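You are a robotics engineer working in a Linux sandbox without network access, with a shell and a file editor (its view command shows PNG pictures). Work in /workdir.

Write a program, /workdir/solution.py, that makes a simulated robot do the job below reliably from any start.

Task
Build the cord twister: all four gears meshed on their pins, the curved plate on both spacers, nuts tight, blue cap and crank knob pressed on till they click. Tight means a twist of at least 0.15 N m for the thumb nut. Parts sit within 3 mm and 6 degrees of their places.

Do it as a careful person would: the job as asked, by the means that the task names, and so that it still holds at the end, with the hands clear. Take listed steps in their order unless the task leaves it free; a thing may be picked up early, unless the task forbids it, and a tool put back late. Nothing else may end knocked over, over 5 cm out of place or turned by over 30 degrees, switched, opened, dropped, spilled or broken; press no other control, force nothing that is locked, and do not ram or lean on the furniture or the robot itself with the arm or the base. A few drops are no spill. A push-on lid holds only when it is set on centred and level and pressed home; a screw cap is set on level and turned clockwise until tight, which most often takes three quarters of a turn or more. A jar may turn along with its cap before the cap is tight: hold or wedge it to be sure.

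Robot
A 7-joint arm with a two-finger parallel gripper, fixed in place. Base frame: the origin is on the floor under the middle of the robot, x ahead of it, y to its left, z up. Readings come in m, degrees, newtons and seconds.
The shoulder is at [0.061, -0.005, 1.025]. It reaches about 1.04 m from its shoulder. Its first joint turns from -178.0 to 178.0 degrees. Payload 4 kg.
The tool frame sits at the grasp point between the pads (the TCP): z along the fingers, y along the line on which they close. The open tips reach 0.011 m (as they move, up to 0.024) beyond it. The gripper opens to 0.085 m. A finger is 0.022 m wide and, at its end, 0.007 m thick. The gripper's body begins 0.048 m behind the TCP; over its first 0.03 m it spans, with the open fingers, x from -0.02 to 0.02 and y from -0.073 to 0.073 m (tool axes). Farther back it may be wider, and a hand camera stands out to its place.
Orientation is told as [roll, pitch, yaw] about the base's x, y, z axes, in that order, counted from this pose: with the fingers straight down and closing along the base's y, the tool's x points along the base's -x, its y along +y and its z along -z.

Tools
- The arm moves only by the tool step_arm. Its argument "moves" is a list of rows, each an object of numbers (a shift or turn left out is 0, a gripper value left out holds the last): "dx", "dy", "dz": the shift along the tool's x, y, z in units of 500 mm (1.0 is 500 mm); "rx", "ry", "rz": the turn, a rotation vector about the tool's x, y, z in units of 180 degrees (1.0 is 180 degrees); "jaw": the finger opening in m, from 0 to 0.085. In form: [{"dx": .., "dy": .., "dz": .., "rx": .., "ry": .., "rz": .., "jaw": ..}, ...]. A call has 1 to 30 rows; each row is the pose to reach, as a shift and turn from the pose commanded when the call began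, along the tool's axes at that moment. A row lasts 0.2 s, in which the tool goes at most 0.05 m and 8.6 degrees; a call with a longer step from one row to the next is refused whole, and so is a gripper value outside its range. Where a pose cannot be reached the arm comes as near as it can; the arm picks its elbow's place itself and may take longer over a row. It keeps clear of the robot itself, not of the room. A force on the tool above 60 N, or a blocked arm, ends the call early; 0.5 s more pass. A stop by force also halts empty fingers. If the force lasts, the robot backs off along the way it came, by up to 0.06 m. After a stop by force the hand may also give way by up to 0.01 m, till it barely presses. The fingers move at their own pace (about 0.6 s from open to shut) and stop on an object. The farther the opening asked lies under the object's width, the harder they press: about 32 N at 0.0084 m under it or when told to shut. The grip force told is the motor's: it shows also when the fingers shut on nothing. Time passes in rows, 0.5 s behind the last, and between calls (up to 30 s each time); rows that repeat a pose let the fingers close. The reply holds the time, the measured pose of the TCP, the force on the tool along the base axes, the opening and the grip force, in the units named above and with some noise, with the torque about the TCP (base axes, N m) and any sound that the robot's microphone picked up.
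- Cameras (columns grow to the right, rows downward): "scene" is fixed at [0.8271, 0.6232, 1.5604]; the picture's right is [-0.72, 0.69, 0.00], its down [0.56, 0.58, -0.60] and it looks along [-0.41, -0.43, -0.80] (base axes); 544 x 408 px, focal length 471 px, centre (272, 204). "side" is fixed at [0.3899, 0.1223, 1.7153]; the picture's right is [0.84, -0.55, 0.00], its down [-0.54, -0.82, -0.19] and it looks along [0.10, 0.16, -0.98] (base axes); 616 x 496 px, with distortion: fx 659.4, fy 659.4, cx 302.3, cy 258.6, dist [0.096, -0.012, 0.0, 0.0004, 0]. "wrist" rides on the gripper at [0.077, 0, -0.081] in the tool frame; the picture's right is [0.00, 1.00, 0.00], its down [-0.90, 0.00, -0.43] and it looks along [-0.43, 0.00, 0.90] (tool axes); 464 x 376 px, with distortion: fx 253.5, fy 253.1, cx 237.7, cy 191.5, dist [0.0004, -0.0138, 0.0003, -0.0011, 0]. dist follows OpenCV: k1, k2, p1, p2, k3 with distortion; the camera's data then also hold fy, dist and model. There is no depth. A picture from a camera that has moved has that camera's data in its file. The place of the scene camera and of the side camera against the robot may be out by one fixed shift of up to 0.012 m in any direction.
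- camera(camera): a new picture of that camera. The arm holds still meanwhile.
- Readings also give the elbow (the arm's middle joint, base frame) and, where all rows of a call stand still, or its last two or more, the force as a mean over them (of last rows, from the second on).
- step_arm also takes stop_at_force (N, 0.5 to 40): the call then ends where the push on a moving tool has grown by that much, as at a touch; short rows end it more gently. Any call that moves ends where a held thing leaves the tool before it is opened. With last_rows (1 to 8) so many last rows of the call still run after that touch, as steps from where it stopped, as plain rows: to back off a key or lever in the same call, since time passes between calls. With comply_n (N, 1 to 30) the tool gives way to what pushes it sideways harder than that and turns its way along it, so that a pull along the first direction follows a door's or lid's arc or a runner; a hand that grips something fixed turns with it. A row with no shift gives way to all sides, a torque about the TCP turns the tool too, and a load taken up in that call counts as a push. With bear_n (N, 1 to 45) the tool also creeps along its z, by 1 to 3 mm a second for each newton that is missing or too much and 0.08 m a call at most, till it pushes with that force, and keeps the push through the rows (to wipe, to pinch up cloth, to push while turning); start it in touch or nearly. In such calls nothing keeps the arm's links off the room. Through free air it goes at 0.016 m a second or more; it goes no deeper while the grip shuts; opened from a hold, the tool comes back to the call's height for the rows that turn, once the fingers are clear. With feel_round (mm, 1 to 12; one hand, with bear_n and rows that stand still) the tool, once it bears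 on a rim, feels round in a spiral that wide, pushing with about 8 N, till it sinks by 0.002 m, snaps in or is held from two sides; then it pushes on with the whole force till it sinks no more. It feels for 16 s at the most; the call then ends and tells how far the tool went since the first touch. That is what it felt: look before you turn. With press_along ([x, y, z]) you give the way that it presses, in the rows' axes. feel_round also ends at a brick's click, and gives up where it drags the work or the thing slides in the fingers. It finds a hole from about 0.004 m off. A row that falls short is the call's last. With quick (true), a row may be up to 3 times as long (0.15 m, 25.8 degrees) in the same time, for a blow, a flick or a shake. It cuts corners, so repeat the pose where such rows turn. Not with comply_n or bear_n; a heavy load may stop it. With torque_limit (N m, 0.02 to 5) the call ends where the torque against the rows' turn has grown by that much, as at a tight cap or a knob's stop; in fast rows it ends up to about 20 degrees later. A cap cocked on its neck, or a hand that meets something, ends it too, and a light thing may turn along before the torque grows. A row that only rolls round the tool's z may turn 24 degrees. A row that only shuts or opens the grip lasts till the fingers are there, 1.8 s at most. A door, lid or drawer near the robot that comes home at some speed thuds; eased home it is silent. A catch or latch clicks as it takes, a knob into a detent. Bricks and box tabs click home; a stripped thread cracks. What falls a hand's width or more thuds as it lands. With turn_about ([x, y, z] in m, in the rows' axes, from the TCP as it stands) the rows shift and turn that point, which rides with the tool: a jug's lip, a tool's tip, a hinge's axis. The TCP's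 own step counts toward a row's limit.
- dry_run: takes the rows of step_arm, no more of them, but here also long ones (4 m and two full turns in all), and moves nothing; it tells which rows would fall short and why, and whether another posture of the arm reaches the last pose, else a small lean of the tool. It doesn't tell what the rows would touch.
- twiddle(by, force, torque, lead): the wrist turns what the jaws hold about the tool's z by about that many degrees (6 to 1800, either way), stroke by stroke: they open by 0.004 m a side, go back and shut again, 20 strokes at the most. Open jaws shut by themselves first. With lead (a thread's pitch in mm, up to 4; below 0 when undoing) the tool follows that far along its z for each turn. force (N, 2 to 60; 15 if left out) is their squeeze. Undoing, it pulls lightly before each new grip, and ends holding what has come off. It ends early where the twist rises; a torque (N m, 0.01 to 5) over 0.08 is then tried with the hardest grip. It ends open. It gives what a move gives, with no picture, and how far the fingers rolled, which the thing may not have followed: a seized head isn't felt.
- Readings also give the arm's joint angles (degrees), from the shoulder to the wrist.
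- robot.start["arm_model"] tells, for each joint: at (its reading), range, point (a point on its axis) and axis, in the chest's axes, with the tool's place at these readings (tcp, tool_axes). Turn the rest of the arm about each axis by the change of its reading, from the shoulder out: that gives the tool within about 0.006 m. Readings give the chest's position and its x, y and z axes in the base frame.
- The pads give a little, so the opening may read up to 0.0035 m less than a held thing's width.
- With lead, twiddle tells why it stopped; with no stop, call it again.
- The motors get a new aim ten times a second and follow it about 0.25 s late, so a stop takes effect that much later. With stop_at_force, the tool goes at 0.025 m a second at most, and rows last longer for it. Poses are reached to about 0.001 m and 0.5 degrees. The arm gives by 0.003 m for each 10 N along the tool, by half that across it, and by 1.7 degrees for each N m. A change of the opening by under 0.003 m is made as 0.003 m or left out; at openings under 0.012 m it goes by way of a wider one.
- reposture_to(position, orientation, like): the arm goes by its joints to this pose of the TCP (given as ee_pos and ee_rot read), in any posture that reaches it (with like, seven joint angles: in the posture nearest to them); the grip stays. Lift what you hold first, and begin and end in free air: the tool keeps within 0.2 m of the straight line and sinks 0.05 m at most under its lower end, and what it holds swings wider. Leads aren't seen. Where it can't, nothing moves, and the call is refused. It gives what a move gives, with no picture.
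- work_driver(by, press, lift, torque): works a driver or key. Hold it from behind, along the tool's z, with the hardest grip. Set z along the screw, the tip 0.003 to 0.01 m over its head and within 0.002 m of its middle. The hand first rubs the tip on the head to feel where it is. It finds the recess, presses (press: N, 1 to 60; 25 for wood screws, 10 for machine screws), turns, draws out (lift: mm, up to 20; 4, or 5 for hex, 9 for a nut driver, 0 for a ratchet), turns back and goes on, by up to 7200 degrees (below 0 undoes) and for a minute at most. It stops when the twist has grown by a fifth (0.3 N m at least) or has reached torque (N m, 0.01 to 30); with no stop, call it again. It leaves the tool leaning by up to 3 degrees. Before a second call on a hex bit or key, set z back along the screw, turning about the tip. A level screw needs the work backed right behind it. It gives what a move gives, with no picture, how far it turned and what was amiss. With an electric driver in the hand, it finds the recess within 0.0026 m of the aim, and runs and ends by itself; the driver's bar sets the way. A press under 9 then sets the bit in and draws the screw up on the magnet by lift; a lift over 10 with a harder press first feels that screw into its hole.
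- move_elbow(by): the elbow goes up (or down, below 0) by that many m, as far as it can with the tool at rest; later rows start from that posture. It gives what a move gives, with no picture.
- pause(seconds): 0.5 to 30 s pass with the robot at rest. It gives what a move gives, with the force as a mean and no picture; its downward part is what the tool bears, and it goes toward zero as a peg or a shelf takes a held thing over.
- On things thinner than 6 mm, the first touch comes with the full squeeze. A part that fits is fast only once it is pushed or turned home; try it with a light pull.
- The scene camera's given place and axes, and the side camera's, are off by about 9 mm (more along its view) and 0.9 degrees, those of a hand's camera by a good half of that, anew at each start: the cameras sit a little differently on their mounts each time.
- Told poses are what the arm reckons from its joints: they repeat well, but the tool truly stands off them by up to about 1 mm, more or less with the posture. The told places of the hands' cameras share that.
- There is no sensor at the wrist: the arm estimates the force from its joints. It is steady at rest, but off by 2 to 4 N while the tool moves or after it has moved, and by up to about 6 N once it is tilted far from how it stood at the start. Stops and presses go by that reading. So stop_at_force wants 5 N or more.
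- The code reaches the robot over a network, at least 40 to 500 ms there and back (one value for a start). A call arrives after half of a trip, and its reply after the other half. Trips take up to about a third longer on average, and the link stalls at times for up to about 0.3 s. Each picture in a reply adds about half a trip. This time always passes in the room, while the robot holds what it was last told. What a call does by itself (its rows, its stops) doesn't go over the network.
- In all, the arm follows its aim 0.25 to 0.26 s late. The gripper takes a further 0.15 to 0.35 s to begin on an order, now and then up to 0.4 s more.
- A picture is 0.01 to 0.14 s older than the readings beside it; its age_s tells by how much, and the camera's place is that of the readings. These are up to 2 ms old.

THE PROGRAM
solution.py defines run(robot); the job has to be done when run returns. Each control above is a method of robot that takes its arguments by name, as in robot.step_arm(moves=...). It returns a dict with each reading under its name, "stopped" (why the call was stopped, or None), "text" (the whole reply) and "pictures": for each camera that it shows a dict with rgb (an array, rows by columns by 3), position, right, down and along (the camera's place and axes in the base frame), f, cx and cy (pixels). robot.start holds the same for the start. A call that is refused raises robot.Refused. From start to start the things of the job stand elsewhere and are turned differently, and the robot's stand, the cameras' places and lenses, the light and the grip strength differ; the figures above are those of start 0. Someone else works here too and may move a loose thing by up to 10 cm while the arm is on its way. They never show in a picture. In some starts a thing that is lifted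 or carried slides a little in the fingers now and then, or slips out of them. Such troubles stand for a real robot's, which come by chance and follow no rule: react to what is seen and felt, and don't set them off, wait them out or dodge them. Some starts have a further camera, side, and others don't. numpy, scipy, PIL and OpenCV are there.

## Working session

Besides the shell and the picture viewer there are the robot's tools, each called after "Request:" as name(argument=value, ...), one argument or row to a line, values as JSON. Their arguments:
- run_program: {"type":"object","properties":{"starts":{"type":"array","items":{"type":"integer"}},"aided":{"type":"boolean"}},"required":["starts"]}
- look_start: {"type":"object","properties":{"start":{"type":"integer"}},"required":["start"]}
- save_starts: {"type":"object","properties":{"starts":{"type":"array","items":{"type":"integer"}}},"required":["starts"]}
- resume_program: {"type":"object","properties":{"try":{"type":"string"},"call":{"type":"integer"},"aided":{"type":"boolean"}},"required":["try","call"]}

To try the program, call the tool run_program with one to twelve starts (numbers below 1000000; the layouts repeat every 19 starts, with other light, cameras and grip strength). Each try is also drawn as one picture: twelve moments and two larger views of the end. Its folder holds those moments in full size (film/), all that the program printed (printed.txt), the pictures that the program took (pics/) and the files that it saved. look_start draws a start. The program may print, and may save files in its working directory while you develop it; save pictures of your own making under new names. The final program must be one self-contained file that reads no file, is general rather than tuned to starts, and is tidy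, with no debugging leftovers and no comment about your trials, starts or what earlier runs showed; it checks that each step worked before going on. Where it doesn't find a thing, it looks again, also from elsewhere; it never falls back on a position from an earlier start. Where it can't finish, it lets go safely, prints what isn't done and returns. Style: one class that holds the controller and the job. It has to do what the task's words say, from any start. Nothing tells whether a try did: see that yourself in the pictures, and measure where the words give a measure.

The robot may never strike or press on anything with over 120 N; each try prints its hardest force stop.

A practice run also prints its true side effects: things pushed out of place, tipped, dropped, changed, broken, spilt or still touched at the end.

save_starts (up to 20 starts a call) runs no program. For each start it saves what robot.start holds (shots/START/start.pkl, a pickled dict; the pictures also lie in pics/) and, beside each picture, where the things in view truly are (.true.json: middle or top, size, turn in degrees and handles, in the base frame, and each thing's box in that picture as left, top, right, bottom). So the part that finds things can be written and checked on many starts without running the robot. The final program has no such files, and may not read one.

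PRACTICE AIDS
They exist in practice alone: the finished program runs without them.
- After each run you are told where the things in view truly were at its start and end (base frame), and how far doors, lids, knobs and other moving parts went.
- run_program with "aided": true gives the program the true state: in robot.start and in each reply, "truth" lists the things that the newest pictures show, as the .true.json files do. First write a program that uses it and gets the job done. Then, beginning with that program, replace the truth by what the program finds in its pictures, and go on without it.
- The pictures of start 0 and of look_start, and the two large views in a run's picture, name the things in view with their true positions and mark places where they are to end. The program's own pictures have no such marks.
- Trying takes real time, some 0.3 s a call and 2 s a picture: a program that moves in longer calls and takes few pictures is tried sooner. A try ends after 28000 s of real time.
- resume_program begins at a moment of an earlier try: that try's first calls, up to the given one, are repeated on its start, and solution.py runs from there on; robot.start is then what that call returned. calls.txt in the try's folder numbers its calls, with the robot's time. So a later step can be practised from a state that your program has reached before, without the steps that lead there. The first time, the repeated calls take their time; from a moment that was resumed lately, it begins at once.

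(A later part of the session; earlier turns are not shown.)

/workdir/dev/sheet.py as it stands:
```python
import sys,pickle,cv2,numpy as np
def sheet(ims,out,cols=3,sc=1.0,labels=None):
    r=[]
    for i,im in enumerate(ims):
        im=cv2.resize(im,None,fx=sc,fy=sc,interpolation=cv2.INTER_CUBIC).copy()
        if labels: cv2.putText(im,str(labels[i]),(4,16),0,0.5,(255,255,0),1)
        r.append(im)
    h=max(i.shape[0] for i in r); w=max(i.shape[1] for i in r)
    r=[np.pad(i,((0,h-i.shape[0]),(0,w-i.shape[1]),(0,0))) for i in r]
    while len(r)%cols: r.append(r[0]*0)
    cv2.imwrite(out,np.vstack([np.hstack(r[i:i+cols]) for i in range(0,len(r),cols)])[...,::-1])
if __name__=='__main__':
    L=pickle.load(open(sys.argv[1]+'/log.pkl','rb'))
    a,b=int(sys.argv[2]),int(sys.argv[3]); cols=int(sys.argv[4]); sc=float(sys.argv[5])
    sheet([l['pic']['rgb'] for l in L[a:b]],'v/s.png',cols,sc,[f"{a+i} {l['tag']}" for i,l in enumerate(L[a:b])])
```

```bash
cd /workdir; cat src/e_search.py src/f_hand.py src/g_board.py
```

```text
# ---------------------------------------------------------------- finding a part's pose

def tints(rgb, white):
    """Redness, yellowness and lightness of colours, as logarithms against the grey felt."""
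    r, g, b = np.moveaxis(np.log((rgb + 8) / (white + 8)), -1, 0)
    return np.stack([r - g, g - b, (r + g + b) / 3], -1).astype(np.float32)


def likeness(rgb, white, part_kind):
    """How like a part's colour these colours are, allowing for a picture that is too bright."""
    (redness, yellowness, lightness), spread = part_kind.colour
    logs = np.array([redness, 0, -yellowness]) + lightness - (redness - yellowness) / 3
    expected = tints(np.minimum((white + 8) * np.exp(logs) - 8, 255), white)
    return 1 / (1 + 0.25 * (((tints(rgb, white) - expected) / spread) ** 2).sum(-1) ** 1.5)


def clue_maps(view, part_kind, middle, reach):
    """Round a pixel: how strong the edges are in eight directions, then the colour's likeness."""
    size = 2 * reach + 1
    patch = cv2.getRectSubPix(view.rgb, (size, size), tuple(map(float, middle)))
    patch = cv2.GaussianBlur(patch, (0, 0), 0.7)
    level = cv2.GaussianBlur(patch.mean(2), (0, 0), 3) + 40
    gx, gy = (cv2.Sobel(patch, -1, *d) / (4 * level[..., None]) for d in ((1, 0), (0, 1)))
    xx, xy, yy = (gx * gx).sum(2), (gx * gy).sum(2), (gy * gy).sum(2)
    maps = []
    for a in np.arange(8) * np.pi / 8:
        c, s = np.cos(a), np.sin(a)
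        across = c * c * xx + 2 * c * s * xy + s * s * yy
        maps.append(across / (across + 4 * (xx + yy - across) + 0.15 ** 2))
    maps.append(likeness(patch, view.white, part_kind))
    spots = np.stack(np.meshgrid(*[np.arange(size) - reach] * 2), -1) + middle
    return np.where(in_sight(view, spots), np.array(maps), 0.15).astype(np.float32)


def attitudes(part_kind):
    """Rotations that sample the ways in which a part may rest."""
    step = 10 if part_kind is KNOB else 20
    phases = {10: (0, 9, 18, 27), 24: (0, 5, 10)}.get(part_kind.teeth, [0])
    found = []
    for tilt in part_kind.tilts:
        count = max(1, int(round(360 * np.sin(np.radians(tilt)) / step)))
        count = max(count, 6) if 0 < tilt < 180 else count
        found += [turn(tilt * direction(a)) @ turn([0, 0, phase])
                  for a in np.arange(count) * 360 / count for phase in phases]
    return found


def resting(part_kind, spot, rotation):
    """The pose of a part that is turned so, with its middle over a spot on level ground."""
    lowest = (part_kind.skin @ rotation[2]).min()
    return frame(spot - rotation @ part_kind.middle * [1, 1, 0] - lowest * UP, rotation)


def search_poses(views, part_kind, poses, spread):
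    """Each pose, shifted by up to spread to where it best explains the pictures; best first."""
    steps = [np.linspace(-s, s, 2 * int(round(s / (1.2 * MM))) + 1) for s in spread]
    middle = np.mean([apply(pose, part_kind.middle) for pose in poses], 0)
    places = middle + np.stack(np.meshgrid(*steps), -1).reshape(-1, 3)
    size = np.linalg.norm(part_kind.skin - part_kind.middle, axis=1).max()
    looks = []
    for view in views:
        centre = np.round(project(view, middle))
        shifts = np.round(project(view, places) - centre).astype(int)
        slack = np.abs(shifts).max()
        extent = int(1.5 * size * view.focal[0] / apply(inverse(view.pose), middle)[2]) + 3
        maps = clue_maps(view, part_kind, centre, extent + slack)
        windows = np.lib.stride_tricks.sliding_window_view(maps, (2 * slack + 1,) * 2, (1, 2))
        looks.append((view, centre, shifts + slack, extent, windows))
    results = []
    for pose in poses:
        total = 0
        for view, centre, shifts, extent, windows in looks:
            local = inverse(view.pose) @ pose
            uv, normal = trace(view, local, visible_edges(part_kind.rough, inverse(local)[:3, 3]))
            bins = np.round(np.arctan2(normal[:, 1], normal[:, 0]) * 8 / np.pi).astype(int) % 8
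            core = pixels(view, apply(local, part_kind.core))
            for layer, spots, weight in ((bins, uv, 1.0), (8, core, 0.5)):
                x, y = np.clip(np.round(spots - centre).astype(int) + extent, 0, 2 * extent).T
                total = total + weight * windows[layer, y, x].mean(0)[shifts[:, 1], shifts[:, 0]]
        best = total.argmax()
        results.append((total[best], shifted(pose, places[best] - middle)))
    return [pose for _, pose in sorted(results, key=lambda result: -result[0])]


FREE = (3, 3, 3, 8, 8, 10)
LEVEL = (3, 3, 1, 0.01, 0.01, 10)


def refine_pose(views, part_kind, pose, sigma, reaches=(3.5, 2.5, 2, 1.5, 1.5), solids=None,
                pivot=None):
    """Fits a part's pose to the edges.  Returns it with a score between 0 and about 1.
    sigma tells how far it may shift and turn in the pivot's frame."""
    pivot = frame(apply(pose, part_kind.middle)) if pivot is None else pivot
    solids = solids or part_kind.solids

    def pose_at(values):
        return nudged(pivot, values) @ inverse(pivot) @ pose

    def layout(values):
        return [(view, solids, inverse(view.pose) @ pose_at(values)) for view in views]

    values, shares = fit_edges(layout, np.zeros(6), sigma, reaches)
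    if np.isnan(shares).all():
        return pose, 0.0
    colour = []
    for view, _, local in layout(values):
        uv = pixels(view, apply(local, part_kind.core))
        uv = uv[in_sight(view, uv)]
        if len(uv):
            colour.append(likeness(sample(view.rgb, uv[None]), view.white, part_kind).mean())
    return pose_at(values), np.nanmean(shares) + 0.3 * (np.mean(colour or [0]) - 0.5)


def fit_part(views, part_kind, pose, sigma):
    """As refine_pose, but it also tries the turns that bring small details into place."""
    if part_kind is NUT:
        pose, _ = refine_pose(views, NUT, pose, sigma, (3.5, 2.5, 2), NUT.rough)
        return max((refine_pose(views, NUT, pose @ spin(a), sigma, (2, 1.5, 1.5))
                    for a in (0, 7.5, 15)), key=lambda fit: fit[1])
    pose, score = refine_pose(views, part_kind, pose, sigma)
    if part_kind is RED_GEAR:
        pose = max((pose @ spin(a) for a in range(0, 360, 15)),
                   key=lambda turned: crank_hole_shade(views, turned))
    return pose, score


def crank_hole_shade(views, gear):
    """How much darker than its rim the place is where this pose has the red gear's crank hole."""
    shades = []
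    for view in views:
        rings = [circle(r * MM, CRANK_HOLE[2] * MM, CRANK_HOLE[:2] * MM)[:, :3] for r in (1.5, 5.5)]
        inner, outer = (project(view, apply(gear, ring)) for ring in rings)
        if in_sight(view, outer).all():
            hole, rim = (sample(view.rgb, uv[None])[0, :, 0] + 10 for uv in (inner, outer))
            shades.append(np.log(np.percentile(rim, 30) / hole.mean()))
    return np.mean(shades or [0])


# ---------------------------------------------------------------- the hand and the arm

MOUNT = frame([0.077, 0, -0.0813], turn([0, -25.5, 0]) @ turn([0, 0, 90]))
WIDEST = 85 * MM
RELEASE_GAP = 7 * MM
UPPER_ARM, FOREARM, WRIST = 0.4208, 0.3143, 0.3095


def tip_reach(opening):
    """How far the fingertips stand beyond the tool's origin."""
    return np.sqrt((57.5 * MM) ** 2 - (opening / 2 - 5.7 * MM) ** 2) - 33.4 * MM


def finger_blocks(opening):
    """One finger as convex blocks: half widths along x and (y, z) corners, in millimetres."""
    y, z = opening / 2 / MM, tip_reach(opening) / MM
    shut = 1 - opening / WIDEST
    heel, knuckle = (y + 25.7, z - 51), (62 - 7 * shut ** 2, -87.5 + 24 * shut)

    def link(*joints):
        return [joint + 6.5 * direction(a)[:2] for joint in joints for a in range(0, 360, 45)]

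    return [(8.5, [(y, z), (y + 7.5, z), (y + 7.5, z - 2.5), (y, z - 2.5)]),
            (11, [(y, z - 2.5), (y + 7.5, z - 2.5), (y + 7.5, z - 38), (y, z - 38)]),
            (7.5, [(y + 7, z - 3), (y + 11, z - 8), (y + 14.5, z - 38), (y + 7, z - 38)]),
            (19.5, link((y + 7.8, z - 44.5), (13.2, -77.7))),
            (13, link((y + 7.8, z - 46), heel, knuckle))]


def block_corners(half, outline, side):
    return np.array([(x, side * y, z) for x in (-half, half) for y, z in outline]) * MM


def finger_mask(view, mount, opening, margin):
    """The pixels that the fingers cover."""
    mask = np.zeros(view.rgb.shape[:2], np.uint8)
    for block in finger_blocks(opening):
        for side in (-1, 1):
            points = apply(inverse(mount), block_corners(*block, side))
            uv = points[:, :2] / np.maximum(points[:, 2:], 0.01) * view.focal + view.centre
            cv2.fillConvexPoly(mask, cv2.convexHull(np.round(uv).astype(np.int32)), 1)
    return cv2.dilate(mask, disc(margin)) > 0


def attitude(pose, shoulder):
    """The tool's lean as a rotation vector, and its yaw, counted so that it never wraps."""
    lean = swing(-UP, pose[:3, 2])
    easy = heading(pose[:3, 3] - shoulder) + 180
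    return np.r_[turn_vector(lean)[:2], easy + wrap(heading(-lean.T @ pose[:3, 0]) - easy)]


def route(start, end, shoulder, stride=45 * MM):
    """Poses one row apart from start to end; the wrist turns the way that its joint allows."""
    first, last = attitude(start, shoulder), attitude(end, shoulder)
    shift = end[:3, 3] - start[:3, 3]
    count = int(max(np.linalg.norm(shift) / stride, np.linalg.norm(last - first) / 8)) + 1
    while True:
        poses = [start]
        for t in np.arange(1, count + 1) / count:
            x, y, yaw = first + t * (last - first)
            poses.append(frame(start[:3, 3] + t * shift, turn([x, y, 0]) @ tool_axes(yaw)))
        if all(np.linalg.norm(turn_vector(inverse(a) @ b)) < 8.4 for a, b in zip(poses, poses[1:])):
            return poses[1:]
        count += 1


def row(step):
    """A shift and turn of the tool in the units of step_arm."""
    values = np.r_[step[:3, 3] / 0.5, turn_vector(step) / 180]
    return dict(zip(("dx", "dy", "dz", "rx", "ry", "rz"), map(float, values)))


def about(axis, angles):
    """Rotation matrices about y or z by an array of angles in radians."""
    return Rotation.from_rotvec(np.ravel(angles)[:, None] * np.eye(3)[axis]).as_matrix()


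def three_joints(matrices):
    """The angles (z, y, z) that make up each rotation."""
    m = matrices
    return (np.arctan2(m[:, 1, 2], m[:, 0, 2]), np.arccos(np.clip(m[:, 2, 2], -1, 1)),
            np.arctan2(m[:, 2, 1], -m[:, 2, 0]))


def postures(poses, shoulder):
    """For each tool pose, how strained the arm's easiest posture is, and its joint angles."""
    reach = poses[:, :3, 3] - WRIST * poses[:, :3, 2] - shoulder
    length = np.linalg.norm(reach, axis=1)
    bend = np.arccos(np.clip((length ** 2 - UPPER_ARM ** 2 - FOREARM ** 2)
                             / (2 * UPPER_ARM * FOREARM), -1, 1))
    line = about(2, np.arctan2(reach[:, 1], reach[:, 0])) @ about(1, np.arccos(reach[:, 2] / length))
    raised = about(1, -np.arctan2(FOREARM * np.sin(bend), UPPER_ARM + FOREARM * np.cos(bend)))
    strains, joints = [], []
    for swivel in (0, -20, 20, -40, 40):
        upper = line @ turn([0, 0, swivel]) @ raised
        q1, q2, q3 = three_joints(upper)
        hand = (upper @ about(1, bend)).transpose(0, 2, 1) @ poses[:, :3, :3] @ turn([0, 0, 180])
        q5, q6, q7 = three_joints(hand)
        for flip, sign in ((0, 1), (np.pi, -1)):
            q = wrap(np.degrees(np.c_[q1, q2, -q3, bend, flip - q5, sign * q6, flip - q7]))
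            beyond = np.c_[np.abs(q[:, 3] - 81) - 46, np.abs(q[:, 4]) - 125, np.abs(q[:, 5]) - 97,
                           (np.abs(q[:, 6]) - 115) / 2.5, (20 - np.abs(q[:, 5])) / 2.5] / 14
            strains.append((np.maximum(beyond, 0) ** 3).sum(1) + (swivel / 100) ** 2 + 0.03 * flip)
            joints.append(q)
    best, each = np.argmin(strains, 0), np.arange(len(poses))
    return np.array(strains)[best, each], np.array(joints)[best, each]


SIGHT_LINE = turn([0, -12, 0]) @ UP


def viewpoint(target, distance, yaw, lean, shoulder):
    """A tool pose from which the camera sees the target clear of the fingers; the tool is
    tipped outward as far as the arm needs to get there."""
    sideways = unit(np.cross(target - shoulder, UP))
    poses = []
    for tip in range(0, 50, 4):
        axes = turn(tip * sideways) @ tool_axes(yaw, lean)
        poses.append(frame(target - axes @ (distance * SIGHT_LINE + MOUNT[:3, 3]), axes))
    strain, _ = postures(np.array(poses), shoulder)
    return poses[np.argmin(np.maximum(strain, 0.3))]


# ---------------------------------------------------------------- finding the board

def box_mean(image, size, cell):
    return cv2.blur(image, tuple(2 * int(round(s / cell / 2)) + 1 for s in size))


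def spot_board(view, shoulder):
    """Where a picture shows a grey board with a brown base on it: its pose and a score."""
    cell = 8 * MM
    span = np.arange(-1.15, 1.15, cell)
    grid = np.stack(np.meshgrid(span, span, [0.0]), -1)[:, :, 0]
    within_reach = np.abs(np.linalg.norm(grid, axis=2) - 0.6) < 0.3
    ring = BOARD_SIZE + 50 * MM
    share = BOARD_SIZE.prod() / ring.prod()
    soft = cv2.GaussianBlur(view.rgb, (0, 0), 1.0)
    redness, yellowness, lightness = np.moveaxis(tints(soft, 140.0), -1, 0)
    grey = (np.abs(redness + 0.02) < 0.13) & (np.abs(yellowness + 0.03) < 0.16) & (lightness > -0.8)
    brown = (redness > 0.08) & (yellowness > -0.03) & (yellowness < redness + 0.1)
    clues = np.dstack([grey, brown]).astype(np.float32)
    best = (None, 0.0)
    for drop in np.arange(0.12, 0.43, 0.05):
        middle = shoulder - drop * UP
        plan = sample(clues, project(view, middle + grid), cv2.BORDER_CONSTANT)
        for yaw in range(0, 180, 4):
            spots = grid @ turn([0, 0, yaw]).T
            grey, brown = np.moveaxis(sample(plan, (spots[..., :2] - span[0]) / cell), -1, 0)
            on = box_mean(grey, BOARD_SIZE, cell)
            round_it = (box_mean(grey, ring, cell) - share * on) / (1 - share)
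            score = (on - round_it + 0.3 * box_mean(brown - grey, (0.1, 0.1), cell)) * within_reach
            at = np.unravel_index(score.argmax(), score.shape)
            if score[at] > best[1]:
                outward = yaw + 180 * (spots[at] @ direction(yaw + 90) < 0)
                best = frame(middle + spots[at] - BOARD_HEIGHT * UP, turn([0, 0, outward])), score[at]
    return best
```

```bash
cd /workdir; cat src/h_relief.py src/i_spots.py
```

```text
# ---------------------------------------------------------------- heights from two pictures

def stereo_points(a, b, low, high):
    """Points between two heights that both views show."""
    between = b.pose[:3, 3] - a.pose[:3, 3]
    across = unit(between)
    along = unit(across * across[2] - UP)
    axes = np.c_[across, np.cross(along, across), along]
    focal, size = 230.0, 500
    scale = focal * np.linalg.norm(between)
    ahead = unit(a.pose[:3, 2] + b.pose[:3, 2] + 2 * a.hand[:3, 2]) @ axes
    middle = focal * ahead[:2] / ahead[2]
    eye = a.pose[2, 3]
    least = int(scale / (eye - low)) - 8
    count = 16 * int(np.ceil((scale / max(eye - high, 0.09) + 8 - least) / 16))
    columns, rows = np.meshgrid(*[np.arange(size)] * 2)
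    u, v = columns - size / 2 + middle[0], rows - size / 2 + middle[1]
    images, valid = [], []
    for view, shift in ((a, least / 2), (b, -least / 2)):
        rays = np.dstack([u + shift, v, np.full_like(u, focal)])
        uv = pixels(view, rays @ axes.T @ view.pose[:3, :3])
        valid.append(cv2.erode(in_sight(view, uv).astype(np.uint8), disc(1)) > 0)
        images.append(np.log(sample(cv2.GaussianBlur(view.rgb, (0, 0), 0.6), uv) + 20))
    if (valid[0] & valid[1]).sum() < 1000:
        return np.zeros((0, 3))
    images[1] += np.median((images[0] - images[1])[valid[0] & valid[1]], axis=0)
    noise = np.random.default_rng(0).integers(0, 255, (2, size, size, 3))
    images = [np.pad(np.where(seen[..., None], np.clip((image - 3) * 97, 0, 255), fill)
                     .astype(np.uint8), ((0, 0), (count, 0), (0, 0)))
              for image, seen, fill in zip(images, valid, noise)]
    matcher = cv2.StereoSGBM_create(
        0, count, 5, P1=900, P2=6000, disp12MaxDiff=1, preFilterCap=31, uniquenessRatio=8,
        speckleWindowSize=80, speckleRange=1, mode=cv2.STEREO_SGBM_MODE_HH)
    offset = matcher.compute(*images)[:, count:] / 16
    inner = [cv2.erode(seen.astype(np.uint8), disc(3)) > 0 for seen in valid]
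    match = np.clip(np.round(columns - offset).astype(int), 0, size - 1)
    good = (offset > 0.5) & inner[0] & inner[1][rows, match]
    rays = np.dstack([u + least / 2, v, np.full_like(u, focal)])[good]
    points = rays / focal * (scale / (offset[good] + least))[:, None] @ axes.T + a.pose[:3, 3]
    return points[(points[:, 2] > low) & (points[:, 2] < high)]


def table_level(points):
    """The height at which the table, the board and the base's top all have points."""
    edges = np.arange(points[:, 2].min() - 0.04, points[:, 2].max() + 0.04, 0.5 * MM)
    counts = ndimage.gaussian_filter1d(np.histogram(points[:, 2], edges)[0].astype(float), 2.5)
    middles = edges[:-1] + 0.25 * MM
    support = sum(np.sqrt(np.interp(middles + step, middles, counts))
                  for step in (0, BOARD_HEIGHT, BOARD_HEIGHT + BASE_HEIGHT))
    return middles[support.argmax()]


# ---------------------------------------------------------------- maps of the table

CELL = 2 * MM
MAP_CORNER = np.array([-0.50, -0.26])
MAP_SIZE = np.array([500, 300])
MAP_GRID = np.stack(np.meshgrid(*[MAP_CORNER[i] + CELL * np.arange(MAP_SIZE[i]) for i in (0, 1)],
                                [0.0]), -1)[:, :, 0]


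def cells_of(points):
    """Rows and columns of the map's cells under points that are given in the map's frame."""
    i = np.clip(np.round((points[..., :2] - MAP_CORNER) / CELL).astype(int), 0, MAP_SIZE - 1)
    return i[..., 1], i[..., 0]


def height_map(points):
    """The highest point over each cell, or nan."""
    heights = np.full(MAP_SIZE[::-1], np.nan, np.float32)
    np.fmax.at(heights, cells_of(points), points[:, 2])
    return heights


def stereo_map(a, b, table):
    points = stereo_points(a, b, table[2, 3] - 0.05, table[2, 3] + 0.15)
    return height_map(apply(inverse(table), points))


def median_map(layers):
    """The median of the layers that have a value, and how many they are."""
    layers = np.sort(layers, axis=0)
    count = np.isfinite(layers).sum(0)
    middle = np.take_along_axis(layers, np.array([np.maximum(count - 1, 0) // 2, count // 2]), 0)
    return middle.mean(0), count


def find_rectangle(filled, size, yaws):
    """The pose, in the map's frame, of the rectangle that stands out best in a map of shares."""
    ring = size + 30 * MM
    share = size.prod() / ring.prod()
    span = np.arange(-0.45, 0.45, CELL)
    grid = np.stack(np.meshgrid(span, span, [0.0]), -1)[:, :, 0]
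    best = (None, 0.0)
    for yaw in yaws:
        spots = grid @ turn([0, 0, yaw]).T
        plan = sample(np.float32(filled), (spots[..., :2] - MAP_CORNER) / CELL, cv2.BORDER_CONSTANT)
        on = box_mean(plan, size, CELL)
        score = on - (box_mean(plan, ring, CELL) - share * on) / (1 - share)
        at = np.unravel_index(score.argmax(), score.shape)
        if score[at] > best[1]:
            best = frame(spots[at], turn([0, 0, yaw])), score[at]
    return best


def find_base(heights, table):
    """The base's pose, but for half a turn, and a score."""
    top = BOARD_HEIGHT + BASE_HEIGHT
    filled = np.abs(heights - top) < 7 * MM
    pose, score = find_rectangle(filled, BASE_SIZE, range(0, 180, 2))
    if pose is None:
        return None, 0.0
    on_it = (np.abs(apply(inverse(pose), MAP_GRID)[..., :2]) < BASE_SIZE / 2).all(-1)
    return table @ shifted(pose, np.median(heights[on_it & filled]) * UP), score


def calibrate(alike, turned, base):
    """Fits the camera's place on the hand and the base's pose together.

    The views alike were taken with one attitude of the hand, the turned ones with others.
    Returns the camera's place, the base's pose and the share of edges found in the worst view.
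    """
    def fit(views, solids, pose, values, reaches):
        def layout(x):
            mount, placed = nudged(MOUNT, x[:6]), nudged(pose, x[6:])
            return [(view, solids, inverse(view.hand @ mount) @ placed) for view in views]

        sigma = [5, 5, 5, 0.7, 0.7, 0.7, 10, 10, 10, 0.01, 0.01, 3]
        return fit_edges(layout, values, sigma, reaches, np.zeros(12))

    first, _ = fit(alike, BASE_SLAB, base, np.zeros(12), (10, 8, 6, 4, 3, 2))
    carry = base[:3, :3].T @ (alike[0].hand @ MOUNT)[:3, :3]
    offsets = [np.array([x, y, 0]) for x in range(-12, 13, 4) for y in range(-12, 13, 4)]
    trials = []
    for offset in sorted(offsets, key=np.linalg.norm):
        start = first + np.r_[offset, 0, 0, 0, carry @ offset, 0, 0, 0]
        trials.append(fit(alike + turned, BASE_SLAB, base, start, (8, 6, 4, 3, 2)))
        if np.nanmin(trials[-1][1]) > 0.5:
            break
    values, _ = max(trials, key=lambda trial: np.nanmean(trial[1]))
    base, values[6:] = nudged(base, values[6:]), 0
    fits = []
    for pose in (base, base @ spin(180)):
        x, shares = fit(alike + turned, BASE_SOLIDS, pose, values, (3, 2, 2, 1.5, 1.5))
        fits.append((nudged(MOUNT, x[:6]), nudged(pose, x[6:]), np.nanmin(shares)))
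    return max(fits, key=lambda found: found[2])


def find_board(views, heights, table):
    """The pose of the board's underside."""
    pose, _ = find_rectangle(heights > BOARD_HEIGHT / 2, BOARD_SIZE, np.arange(-12, 12.1, 1))
    pose = table @ pose
    values, _ = fit_edges(
        lambda x: [(view, BOARD_SLAB, inverse(view.pose) @ nudged(pose, x)) for view in views],
        np.zeros(6), [3, 3, 0.01, 0.001, 0.001, 1], (8, 7, 6, 5, 4, 3, 2, 2))
    return nudged(pose, values)


def within(pose, size, points, margin=0.0):
    """Which points lie over a rectangle that has this pose."""
    return (np.abs(apply(inverse(pose), points)[..., :2]) < size / 2 + margin).all(-1)


def colours_at(views, points):
    """The colours that each view shows at a grid of points; nan where it doesn't see them."""
    layers = []
    for view in views:
        uv = project(view, points)
        layers.append(np.where(in_sight(view, uv)[..., None], sample(view.rgb, uv), np.nan))
    return np.array(layers, np.float32)


# ---------------------------------------------------------------- where parts may be

def footprint(part_kind, rotation):
    """Filters for the mean within a part's outline, and for that in a ring round it."""
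    points = (part_kind.skin - part_kind.middle) @ rotation.T
    reach = int(np.abs(points[:, :2]).max() / CELL) + 9
    x, y = np.round(points[:, :2] / CELL).astype(int).T + reach
    filled = np.zeros((2 * reach + 1,) * 2, np.uint8)
    filled[y, x] = 1
    inner = cv2.erode(filled, disc(1))
    ring = cv2.dilate(filled, disc(7)) - cv2.dilate(filled, disc(2))
    return np.float32(inner / inner.sum()), np.float32(ring / ring.sum())


def likely_spots(part_kind, alike, rise, doubt, count):
    """Where this kind of part may be: (score, point in the map, rotation).  The maps tell the
    colour's likeness, the rise over all that is known, and what to take off the score."""
    raised = 0.1 + 0.9 / (1 + np.exp((4 * MM - rise) / (1.5 * MM)))
    tallest = max(part_kind.top, 2 * part_kind.radius) if part_kind.width < 20 * MM else 32 * MM
    evidence = raised * (0.15 + 0.85 * np.nan_to_num(alike))
    evidence = np.float32(evidence * (rise < tallest + 8 * MM))
    if part_kind is KNOB:
        rotations = [turn([0, 0, yaw]) @ turn([0, 90, 0]) for yaw in range(0, 360, 15)]
    else:
        rotations = [turn([0, 0, yaw]) for yaw in range(0, 360, 4 if part_kind is PLATE else 360)]
    crowding = np.float32(0.7 * evidence + 0.3 * raised)
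    scores = np.array([cv2.filter2D(evidence, -1, inner) - cv2.filter2D(crowding, -1, ring)
                       for inner, ring in (footprint(part_kind, r) for r in rotations)])
    best, score = scores.argmax(0), scores.max(0) - doubt
    spots = []
    for _ in range(count):
        at = np.unravel_index(score.argmax(), score.shape)
        spots.append((score[at], MAP_GRID[at], rotations[best[at]]))
        apart = 40 * MM if part_kind is KNOB else 1.6 * part_kind.radius
        score[np.linalg.norm(MAP_GRID - MAP_GRID[at], axis=2) < apart] = -1
    return spots


def best_views(views, point, count=3):
    """The views that show a point clear of the fingers, and from nearest."""
    margin = np.array([direction(a) for a in range(0, 360, 90)]) * 15 * MM
    seeing = [view for view in views if in_sight(view, project(view, point + margin)).all()]
    return sorted(seeing, key=lambda view: np.linalg.norm(view.pose[:3, 3] - point))[:count]


def unrest(part_kind, pose, ground):
    """By how much a pose, given in the map's frame, sinks in, floats or would topple."""
    skin = apply(pose, part_kind.skin)
    sunk = (cv2.erode(ground, disc(1))[cells_of(skin)] - skin[:, 2]).max()
    gaps = skin[:, 2] - cv2.dilate(ground, disc(1))[cells_of(skin)]
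    if part_kind is PLATE:
        return max(sunk - 1.5 * MM, gaps.min() - 10 * MM, 0)
    touching = skin[gaps < max(gaps.min(), 0) + 1.2 * MM, :2]
    feet = cv2.convexHull(np.float32(touching / MM))
    over = -cv2.pointPolygonTest(feet, tuple(apply(pose, part_kind.middle)[:2] / MM), True) * MM
    return max(sunk - 1.5 * MM, gaps.min() - 1.5 * MM, 0) + np.clip(over - MM, 0, 5 * MM)


def settled(part_kind, pose):
    """The pose turned into the nearest way of resting on level ground, if one is near."""
    axis = pose[:3, 2]
    tilt = min(part_kind.rests, key=lambda rest: abs(rest - tilt_of(pose)))
    if abs(tilt - tilt_of(pose)) > 18:
        return None
    wanted = turn(tilt * direction(heading(axis) + 90)) @ UP
    pivot = frame(apply(pose, part_kind.middle))
    return frame(pivot[:3, 3], swing(axis, wanted)) @ inverse(pivot) @ pose


def identify(views, part_kind, spot, rotation, table, ground, slack):
    """The part that may rest round a spot of the map, with its pose and how well that fits."""
    near = ground[np.linalg.norm(MAP_GRID - spot * [1, 1, 0], axis=2) < part_kind.radius + slack]
    low, high = near.min(), near.max() + (8 * MM if part_kind is PLATE else 0)
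    place = apply(table, [*spot[:2], (low + high) / 2])
    rotations = attitudes(part_kind)
    if part_kind is PLATE:
        rotations = [r @ rotation @ turn([0, 0, a]) for r in rotations for a in (-3, 0, 3)]
    ranked = search_poses(views, part_kind, [resting(part_kind, place, r) for r in rotations],
                          (slack, slack, (high - low) / 2 + MM))
    starts = [pose for pose in ranked if tilt_of(pose) < 1][:1]
    for pose in ranked:
        if len(starts) < 5 and all(angle_between(pose[:3, 2], other[:3, 2]) > 17 for other in starts):
            starts.append(pose)
    parts = []
    for start in starts:
        fits = [(*fit_part(views, part_kind, start, FREE), 0.0)]
        level = settled(part_kind, start if tilt_of(start) < 1 else fits[0][0])
        if level is not None:
            fits.append((*fit_part(views, part_kind, level, LEVEL), 0.04))
        for pose, score, credit in fits:
            score += credit - 0.02 * unrest(part_kind, inverse(table) @ pose, ground) / MM
            if part_kind is SPACER and tilt_of(pose) > 100:
                pose = pose @ SPACER_FLIP
            parts.append(Record(kind=part_kind, pose=pose, score=score))
    return max(parts, key=lambda part: part.score)
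```

```bash
cd /workdir; cat src/j_plan.py; cat dev/lib.py
```

```text
# ---------------------------------------------------------------- room for the hand

def relief_of(table, parts, under=None):
    """The heights of the parts' skins, over those of another map."""
    heights = np.zeros(MAP_SIZE[::-1], np.float32) if under is None else under.copy()
    for part in parts:
        points = apply(inverse(table) @ part.pose, part.kind.skin)
        np.maximum.at(heights, cells_of(points), points[:, 2])
    return heights


def ground_of(table, board, base):
    """The heights of the table, the board and the base's top."""
    points = apply(table, MAP_GRID)
    heights = np.where(within(board, BOARD_SIZE, points), BOARD_HEIGHT, 0)
    return np.float32(np.where(within(base, BASE_SIZE, points), base[2, 3] - table[2, 3], heights))


def clutter_of(heights, known):
    """What was measured over and above the known things.  Behind the board, all that wasn't
    seen counts as tall."""
    over = (heights > cv2.dilate(known, disc(3)) + 5 * MM).astype(np.uint8)
    over = cv2.morphologyEx(over, cv2.MORPH_OPEN, np.ones((3, 3), np.uint8), anchor=(1, 1))
    unseen = (np.isnan(heights) & (MAP_GRID[..., 1] > 0.15)).astype(np.uint8)
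    unseen = cv2.morphologyEx(unseen, cv2.MORPH_OPEN, disc(4))
    measured = cv2.medianBlur(np.nan_to_num(heights), 3)
    return np.float32(np.where(unseen, 0.09, np.where(over, measured, 0)))


def make_room(table, relief, shoulder):
    """The relief, widened for the fingers, for their comfort and for the bulk behind them."""
    return Record(to_map=inverse(table), shoulder=shoulder, tight=cv2.dilate(relief, disc(1)),
                  loose=cv2.dilate(relief, disc(3)), wide=cv2.dilate(relief, disc(6)))


def finger_points(opening, blocks=5):
    """Points along the edges of the fingers."""
    points = []
    for index, (half, outline) in enumerate(finger_blocks(opening)[:blocks]):
        corners = cv2.convexHull(np.float32(outline))[:, 0]
        if index > 2:
            corners = cv2.approxPolyDP(corners, 1.0, True)[:, 0]
        ring = [a + t * (b - a) for a, b in zip(corners, np.roll(corners, -1, 0))
                for t in np.linspace(0, 1, int(np.linalg.norm(b - a) / 7) + 1, endpoint=False)]
        points += [(x, side * y, z) for x in np.linspace(-half, half, 5 if index == 0 else 3)
                   for y, z in ring for side in (-1, 1)]
    return np.array(points) * MM


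def bulk_points():
    """Points on the gripper's body, the wrist and the camera."""
    body = [radius * direction(a) + z * UP for a in range(0, 360, 24)
            for radius, z in ((24, -50), (39, -68), (40, -95), (45, -130), (48, -180), (48, -240),
                              (50, -300))]
    camera = [MOUNT[:3, 3] / MM + (x, y, z) for x in (-30, -10, 10, 25) for y in (-26, -9, 9, 26)
              for z in (8, -18, -45)]
    return np.array(body + camera) * MM


BULK = bulk_points()


def headroom(poses, points, to_map, *reliefs):
    """For each relief and pose, how far the lowest of the points is over the relief."""
    poses = np.float32(to_map @ poses)
    spots = np.float32(points) @ poses[:, :3, :3].transpose(0, 2, 1) + poses[:, None, :3, 3]
    cells = cells_of(spots)
    return [(spots[..., 2] - relief[cells]).min(1) for relief in reliefs]


def lean_of(poses):
    return np.degrees(np.arccos(np.clip(-poses[..., 2, 2], -1, 1)))


def hand_cost(poses, fingers, room):
    """How awkward each tool pose is; infinite where the hand has no room or can't get there."""
    tight, loose = headroom(poses, fingers, room.to_map, room.tight, room.loose)
    bulk, = headroom(poses, BULK, room.to_map, room.wide)
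    cost = np.full(len(poses), np.inf)
    free = (tight > 1.2 * MM) & (bulk > 5 * MM)
    if free.any():
        strain, _ = postures(poses[free], room.shoulder)
        cost[free] = np.where(strain < 1, strain, np.inf)
    return (cost + (lean_of(poses) / 55) ** 2 + 0.4 * (loose < 0)
            + np.clip(0.3 - tight / (8 * MM), 0, 1) + np.clip(0.6 - bulk / (30 * MM), 0, 1))


# ---------------------------------------------------------------- choosing a grasp

def side_grasps(part_kind):
    """Ways to hold a part across its axis, closing along y: poses of the tool, and costs."""
    low, high = part_kind.grip
    line = np.c_[np.zeros((40, 2)), np.linspace(low, high, 40)]
    tip = tip_reach(part_kind.width)
    corners = finger_points(part_kind.width, 2)
    floor = low if part_kind.teeth in (10, 24) else -np.inf
    poses, costs = [], []
    for lean in np.unique(np.outer((-1, 1), (0, 10, 20, 30, 37, 45, 53, 60, 75, 90, 105, 120))):
        axes = tool_axes(0, lean)
        for x in np.arange(-7.5, 8, 2.5) * MM:
            for z in np.arange(low - (6.5 if part_kind is NUT else 1.5) * MM, high, 1.25 * MM):
                pose = frame([x, 0, z] - tip * axes[:, 2], axes)
                across, _, ahead = apply(inverse(pose), line).T
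                on_pad = (np.abs(across) < 9.5 * MM) & (ahead < tip - MM)
                length = on_pad.mean() * (high - low)
                if length > 2.5 * MM and apply(pose, corners)[:, 2].min() > floor:
                    poses.append(pose)
                    costs.append(7 * MM / min(length, 14 * MM)
                                 + (across[on_pad].mean() / (10 * MM)) ** 2
                                 + (4 * MM / (tip - ahead[on_pad].mean())) ** 2 / 4)
    return np.array(poses), np.array(costs)


def end_grasps():
    """Ways to hold the knob by its two ends, even askew, where its sides can't be reached."""
    poses, costs = [], []
    for skew, x, depth, flip in product((0, -8, 8, -16, 16), range(-6, 7, 2), (4, 6), (0, 180)):
        pose = (frame(KNOB.top / 2 * UP, turn([90, 0, 0]) @ tool_axes(flip + skew))
                @ frame([x * MM, 0, depth * MM - tip_reach(KNOB.top)]))
        ends = np.abs(apply(inverse(pose), [0 * UP, KNOB.top * UP])[:, 0]) / MM - (1.5, 3.5)
        if ends.max() < 9.5:
            poses.append(pose)
            costs.append(2.5 + (max(ends.max(), 0) / 8) ** 2 + (skew / 20) ** 2 + 0.2 * (depth < 5))
    return np.array(poses), np.array(costs)


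def grasp_family(poses, costs, places, width, gap):
    """Each way of holding at each place, given with its cost; the fingers open by gap more."""
    return Record(poses=np.concatenate([place @ poses for place, _ in places]),
                  costs=np.concatenate([costs + cost for _, cost in places]),
                  style=np.tile(np.arange(len(poses)), len(places)), width=width, gap=gap)


def grasp_families(part):
    """The grasps that a part offers, as poses of the tool in the part's frame."""
    part_kind = part.kind
    poses, costs = side_grasps(part_kind)
    level = heading(part.pose[2, :2])
    places = [(spin(level + a), 0.0) for a in range(0, 360, 15)]
    if part_kind is PLATE:
        places = [(spin(a) @ frame([0, 52.8 * MM, 0]) @ spin(flip), 0.5 * (a != 0))
                  for a in np.arange(-3, 4) * 22.5 for flip in (0, 180)]
    if part_kind is KNOB:
        costs = costs + 0.5 * (poses[:, 2, 0] > 0)
    families = [grasp_family(poses, costs + extra, places, part_kind.width, gap)
                for gap, extra in ((11 * MM, 0.0), (6 * MM, 0.4))]
    if part_kind is KNOB:
        places = [(spin(level + a), 0.0) for a in range(0, 360, 10)]
        families.append(grasp_family(*end_grasps(), places, KNOB.top, 8 * MM))
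    return families


def holding_points(family, gap):
    return np.r_[finger_points(family.width + gap), finger_points(family.width, 1)]


def best_move(part, families, targets, target_costs, room, steepest=62):
    """The best way to carry a part to one of the targets, which all have the same tilt."""
    best = None
    for family in families if np.isfinite(target_costs).any() else ():
        here, there = part.pose @ family.poses, targets[0] @ family.poses
        usable = np.flatnonzero((np.abs(here[:, 2, 1]) < 0.27) & (np.abs(there[:, 2, 1]) < 0.27)
                                & (lean_of(here) < 62) & (lean_of(there) < steepest))
        if not len(usable):
            continue
        costs = (family.costs[usable] + 2 * np.abs(here[usable, 2, 1])
                 + hand_cost(here[usable], holding_points(family, family.gap), room))
        bounds = costs + (lean_of(there[usable]) / 55) ** 2 + target_costs.min()
        fingers, tries = holding_points(family, RELEASE_GAP), np.zeros(len(family.style), int)
        for i in np.argsort(bounds):
            if bounds[i] >= (best.cost - 0.1 if best else np.inf) or tries.sum() > 150:
                break
            grasp, style = family.poses[usable[i]], family.style[usable[i]]
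            if tries[style] < 2:
                tries[style] += 1
                totals = costs[i] + target_costs + hand_cost(targets @ grasp, fingers, room)
                if totals.min() < (best.cost if best else np.inf):
                    best = Record(cost=totals.min(), grasp=grasp, target=targets[totals.argmin()],
                                  width=family.width, gap=family.gap)
    return best


def seat_targets(part_kind, place):
    """The turns in which a part may be put on its seat, with their costs."""
    step = 360 if part_kind is PLATE else 36 if part_kind is HOOK_GEAR else 10
    angles = np.arange(0, 360, step)
    costs = (wrap(angles) / 90) ** 4 if part_kind is RED_GEAR else 0.0 * angles
    return np.array([place @ spin(a) for a in angles]), costs


def free_spots(table, board, relief, radius):
    """Points on the felt with room round them, and their costs."""
    felt = within(board, BOARD_SIZE, apply(table, MAP_GRID), -radius - 6 * MM)
    room = cv2.distanceTransform(np.uint8(relief < BOARD_HEIGHT + MM), cv2.DIST_L2, 3) * CELL
    room = np.where(felt, np.minimum(room - radius, 45 * MM), 0)
    spots = []
    while room.max() > 12 * MM and len(spots) < 10:
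        at = np.unravel_index(room.argmax(), room.shape)
        spots.append((apply(table, MAP_GRID[at] + BOARD_HEIGHT * UP), 1 - room[at] / (45 * MM)))
        room[np.linalg.norm(MAP_GRID - MAP_GRID[at], axis=2) < 25 * MM] = 0
    return spots


def resting_targets(part, tilt, spots, room):
    """Poses in which to set a part down at this tilt, with their costs."""
    axis = part.pose[:3, 2]
    level = swing(axis, turn(tilt * direction(heading(axis) + 90)) @ UP) @ part.pose[:3, :3]
    turned = [resting(part.kind, np.zeros(3), turn([0, 0, a]) @ level) for a in range(0, 360, 20)]
    targets = np.array([shifted(pose, spot) for spot, _ in spots for pose in turned])
    costs = np.repeat([cost for _, cost in spots], len(turned))
    if tilt == 90:
        costs += np.min([hand_cost(righting_grasps(part.kind, targets, lean),
                                   finger_points(part.kind.width + 11 * MM), room)
                         for lean in ((45,) if part.kind is KNOB else (55, -35))], 0)
    return targets, costs


def righting_grasps(part_kind, poses, lean):
    """For each pose of a lying part, a tool pose that comes at it from the side of its top."""
    grasps = []
    for pose in poses:
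        axes = tool_axes(heading(pose[:3, 2]) + 180 * (lean < 0), lean)
        middle = apply(pose, part_kind.grip.mean() * UP)
        grasps.append(frame(middle - tip_reach(part_kind.width) * axes[:, 2], axes))
    return np.array(grasps)


def plan_move(part, place, room, spots, direct):
    """How to bring a part to its seat or, failing that, to where it can be taken better."""
    ways = [part]
    if part.kind is SPACER and tilt_of(part.pose) > 50:
        ways.append(Record(kind=SPACER, pose=part.pose @ SPACER_FLIP))
    families = [grasp_families(way) for way in ways]

    def best_of(targets_for, steepest, seated):
        moves = [(best_move(way, family, *targets_for(way), room, steepest), way)
                 for way, family in zip(ways, families)]
        moves = [Record(**vars(move), start=way.pose, seated=seated) for move, way in moves if move]
        return min(moves, key=lambda move: move.cost, default=None)

    move = None
    if direct:
        move = best_of(lambda way: seat_targets(way.kind, place), 62 if part.kind is KNOB else 32, True)
    for tilt in part.kind.rests[:2] if spots else ():
        if not move or move.cost > 4:
            other = best_of(lambda way: resting_targets(way, tilt, spots, room), 62, False)
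            move = other if not move or other and other.cost < move.cost - 1.5 else move
    return move
import sys,glob,pickle,json,time
sys.path.insert(0,'/workdir/dev')
from sheet import sheet
for _f in sorted(glob.glob('/workdir/src/[a-w]_*.py')): exec(compile(open(_f).read(),_f,'exec'))
np.set_printoptions(precision=2,suppress=True,linewidth=170)
def overlay(view,items,sc=4,pad=12,box=None):
    P=[]
    for solids,local in items:
        e=visible_edges(solids,inverse(local)[:3,3]); uv,n=trace(view,local,e); P.append(uv[in_sight(view,uv,apply(local,e[:,:3])[:,2])])
    uv=np.vstack(P)
    if box is None:
        if not len(uv): return np.zeros((10,10,3),np.uint8)
        lo=np.maximum(uv.min(0)-pad,0).astype(int); hi=(uv.max(0)+pad).astype(int)
    else: lo,hi=np.array(box[:2]),np.array(box[2:])
    im=view.rgb[lo[1]:hi[1],lo[0]:hi[0]].clip(0,255).astype(np.uint8)
    if sc>20: sc=sc/max(im.shape[:2])
    im=cv2.resize(im,None,fx=sc,fy=sc,interpolation=cv2.INTER_CUBIC)
    for q in ((uv-lo+0.5)*sc-0.5): cv2.circle(im,tuple(np.round(q).astype(int).tolist()),1,(0,255,0),-1)
    return im
def shapefit(build,g0,gs,layout,v0,vs,reaches=(4,3,2,2,1.5,1.5,1.5,1.2,1.2,1.2)):
    """joint fit of shape numbers g (nearest-edge derivative) and layout values"""
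    from scipy.spatial import cKDTree
    g=np.array(g0,float); v=np.array(v0,float); x0=np.r_[g,v]; sig=np.r_[gs,vs]; n=len(g)
    for reach in reaches:
        S=build(g); SS=[build(g+0.05*r) for r in np.eye(n)]; E=layout(v); M=[layout(v+0.02*r) for r in np.eye(len(v))]
        H=np.diag(1/sig**2); b=(x0-np.r_[g,v])/sig**2; sh=[]
        for k,(view,_,local) in enumerate(E):
            eye=inverse(local)[:3,3]; e=visible_edges(S,eye); uv,nm=trace(view,local,e); ok=in_sight(view,uv); e,uv,nm=e[ok],uv[ok],nm[ok]
            if len(e)<5: continue
            off,con=seek_edges(view,uv,nm,reach); J=np.zeros((len(e),len(sig)))
            for j in range(n):
                e2=visible_edges(SS[j],eye); d,i=cKDTree(e2[:,:3]).query(e[:,:3]); dd=e2[i,:3]-e[:,:3]; tt=unit(e[:,3:]+e2[i,3:]); dd-=tt*(dd*tt).sum(1)[:,None]
                dd[np.linalg.norm(dd,axis=1)>0.12*MM]=0
                J[:,j]=((pixels(view,apply(local,e[:,:3]+dd))-uv)*nm).sum(1)/0.05
            for j,o in enumerate(M):
                if not np.array_equal(o[k][2],local): J[:,n+j]=((pixels(view,apply(o[k][2],e[:,:3]))-uv)*nm).sum(1)/0.02
            tr=con**2/(con**2+0.13**2); w=tr/(1+(off/(0.4*reach))**2)
            H+=J.T@(J*w[:,None]); b+=J.T@(w*off); sh.append(np.mean(tr*np.exp(-.5*(off/.7)**2)))
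        d=1.2*np.linalg.solve(H,b); g+=d[:n]; v+=d[n:]
    return g,v,np.array(sh)
def load(r): return [l for l in pickle.load(open(f'/workdir/runs/{r}/log.pkl','rb'))]
def rough_free():
    m=np.ones((376,464),np.uint8)
    cv2.fillPoly(m,[np.array([(0,376),(0,290),(40,285),(90,225),(150,225),(150,290),(105,376)]),np.array([(464,376),(464,290),(415,285),(360,225),(305,225),(305,290),(350,376)])],0)
    return m>0
def calibrated(r):
    L=load(r); x=np.load(f'/workdir/dev/x_{r}.npy'); V=[]
    for l in L[:-1]:
        v=make_view(l['pic']); v.cover=rough_free()*9.; v.told=shifted(v.told,-x[12:]); v.pose=nudged(v.told,x[:6]); v.tag=l['tag']; V.append(v)
    T=L[-1]['truth']; pl=[t for t in T if 'plate' in t['name']][0]; U=turn([0,0,pl['yaw']+90]); c=np.array(pl['centre'])-U@[0.2,0.03,0]; c[2]=0.75
    return V,T,frame(c,U)
RUNS=['005_start1','005_start5','005_start13','005_start15','005_start17','005_start18']
def kind_of(name):
    for k in KINDS:
        if k.name==name or (k is PLATE and 'plate' in name): return k
def felt_white(v,F):
    g=np.stack(np.meshgrid(np.arange(-.23,.23,.005),np.arange(-.09,.09,.005),[.009]),-1).reshape(-1,3)
    uv=project(v,apply(F,g)); uv=uv[in_sight(v,uv)]
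    if len(uv)<50: return None
    c=sample(v.rgb,uv[None])[0]; lg=np.log(c+8); k=np.abs(lg[:,0]-lg[:,2])<0.3
    return np.median(c[k],0) if k.sum()>30 else None
SURVEYS=sorted([p.split('/')[-1] for p in glob.glob('/workdir/runs/00[89]_start*')],key=lambda r:int(r.split('start')[1])%19)
def survey(n,mount=MOUNT):
    L=load(SURVEYS[n]); V=[make_view(l['pic']) for l in L[:-1]]
    off=np.median([(v.told@inverse(MOUNT))[:3,3]-l['tcp'][:3,3] for v,l in zip(V,L)],0)
    T={}
    for v,l in zip(V,L):
        v.hand=shifted(v.told@inverse(MOUNT),-off); v.pose=v.hand@mount; v.tag=l['tag']; v.opening=l['w']
        v.cover=np.where(finger_mask(v,mount,v.opening,3),0,9).astype(np.float32); v.white=np.float32([170,170,172])
        for t in l['truth']:
            if 'centre' in t and not any(k[0]==t['name'] and np.linalg.norm(np.array(k[1])-t['centre'])<.004 for k in T): T[(t['name'],tuple(t['centre']))]=t
    return V,list(T.values()),L[1]['board']
SH=np.array([.06,0,1.025])
def mapped(n):
    c=np.load(f'/workdir/dev/cal_{n}.npz'); V,T,B=survey(n,c['mount']); m=np.load(f'/workdir/dev/map_{n}.npz')
    return Record(V=V,S=[v for v in V if v.tag=='survey'],T=[t for t in T if kind_of(t['name'])],base=c['base'],mount=c['mount'],H=m['H'],cnt=m['cnt'],table=m['table'],board=m['board'],all=T)
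```

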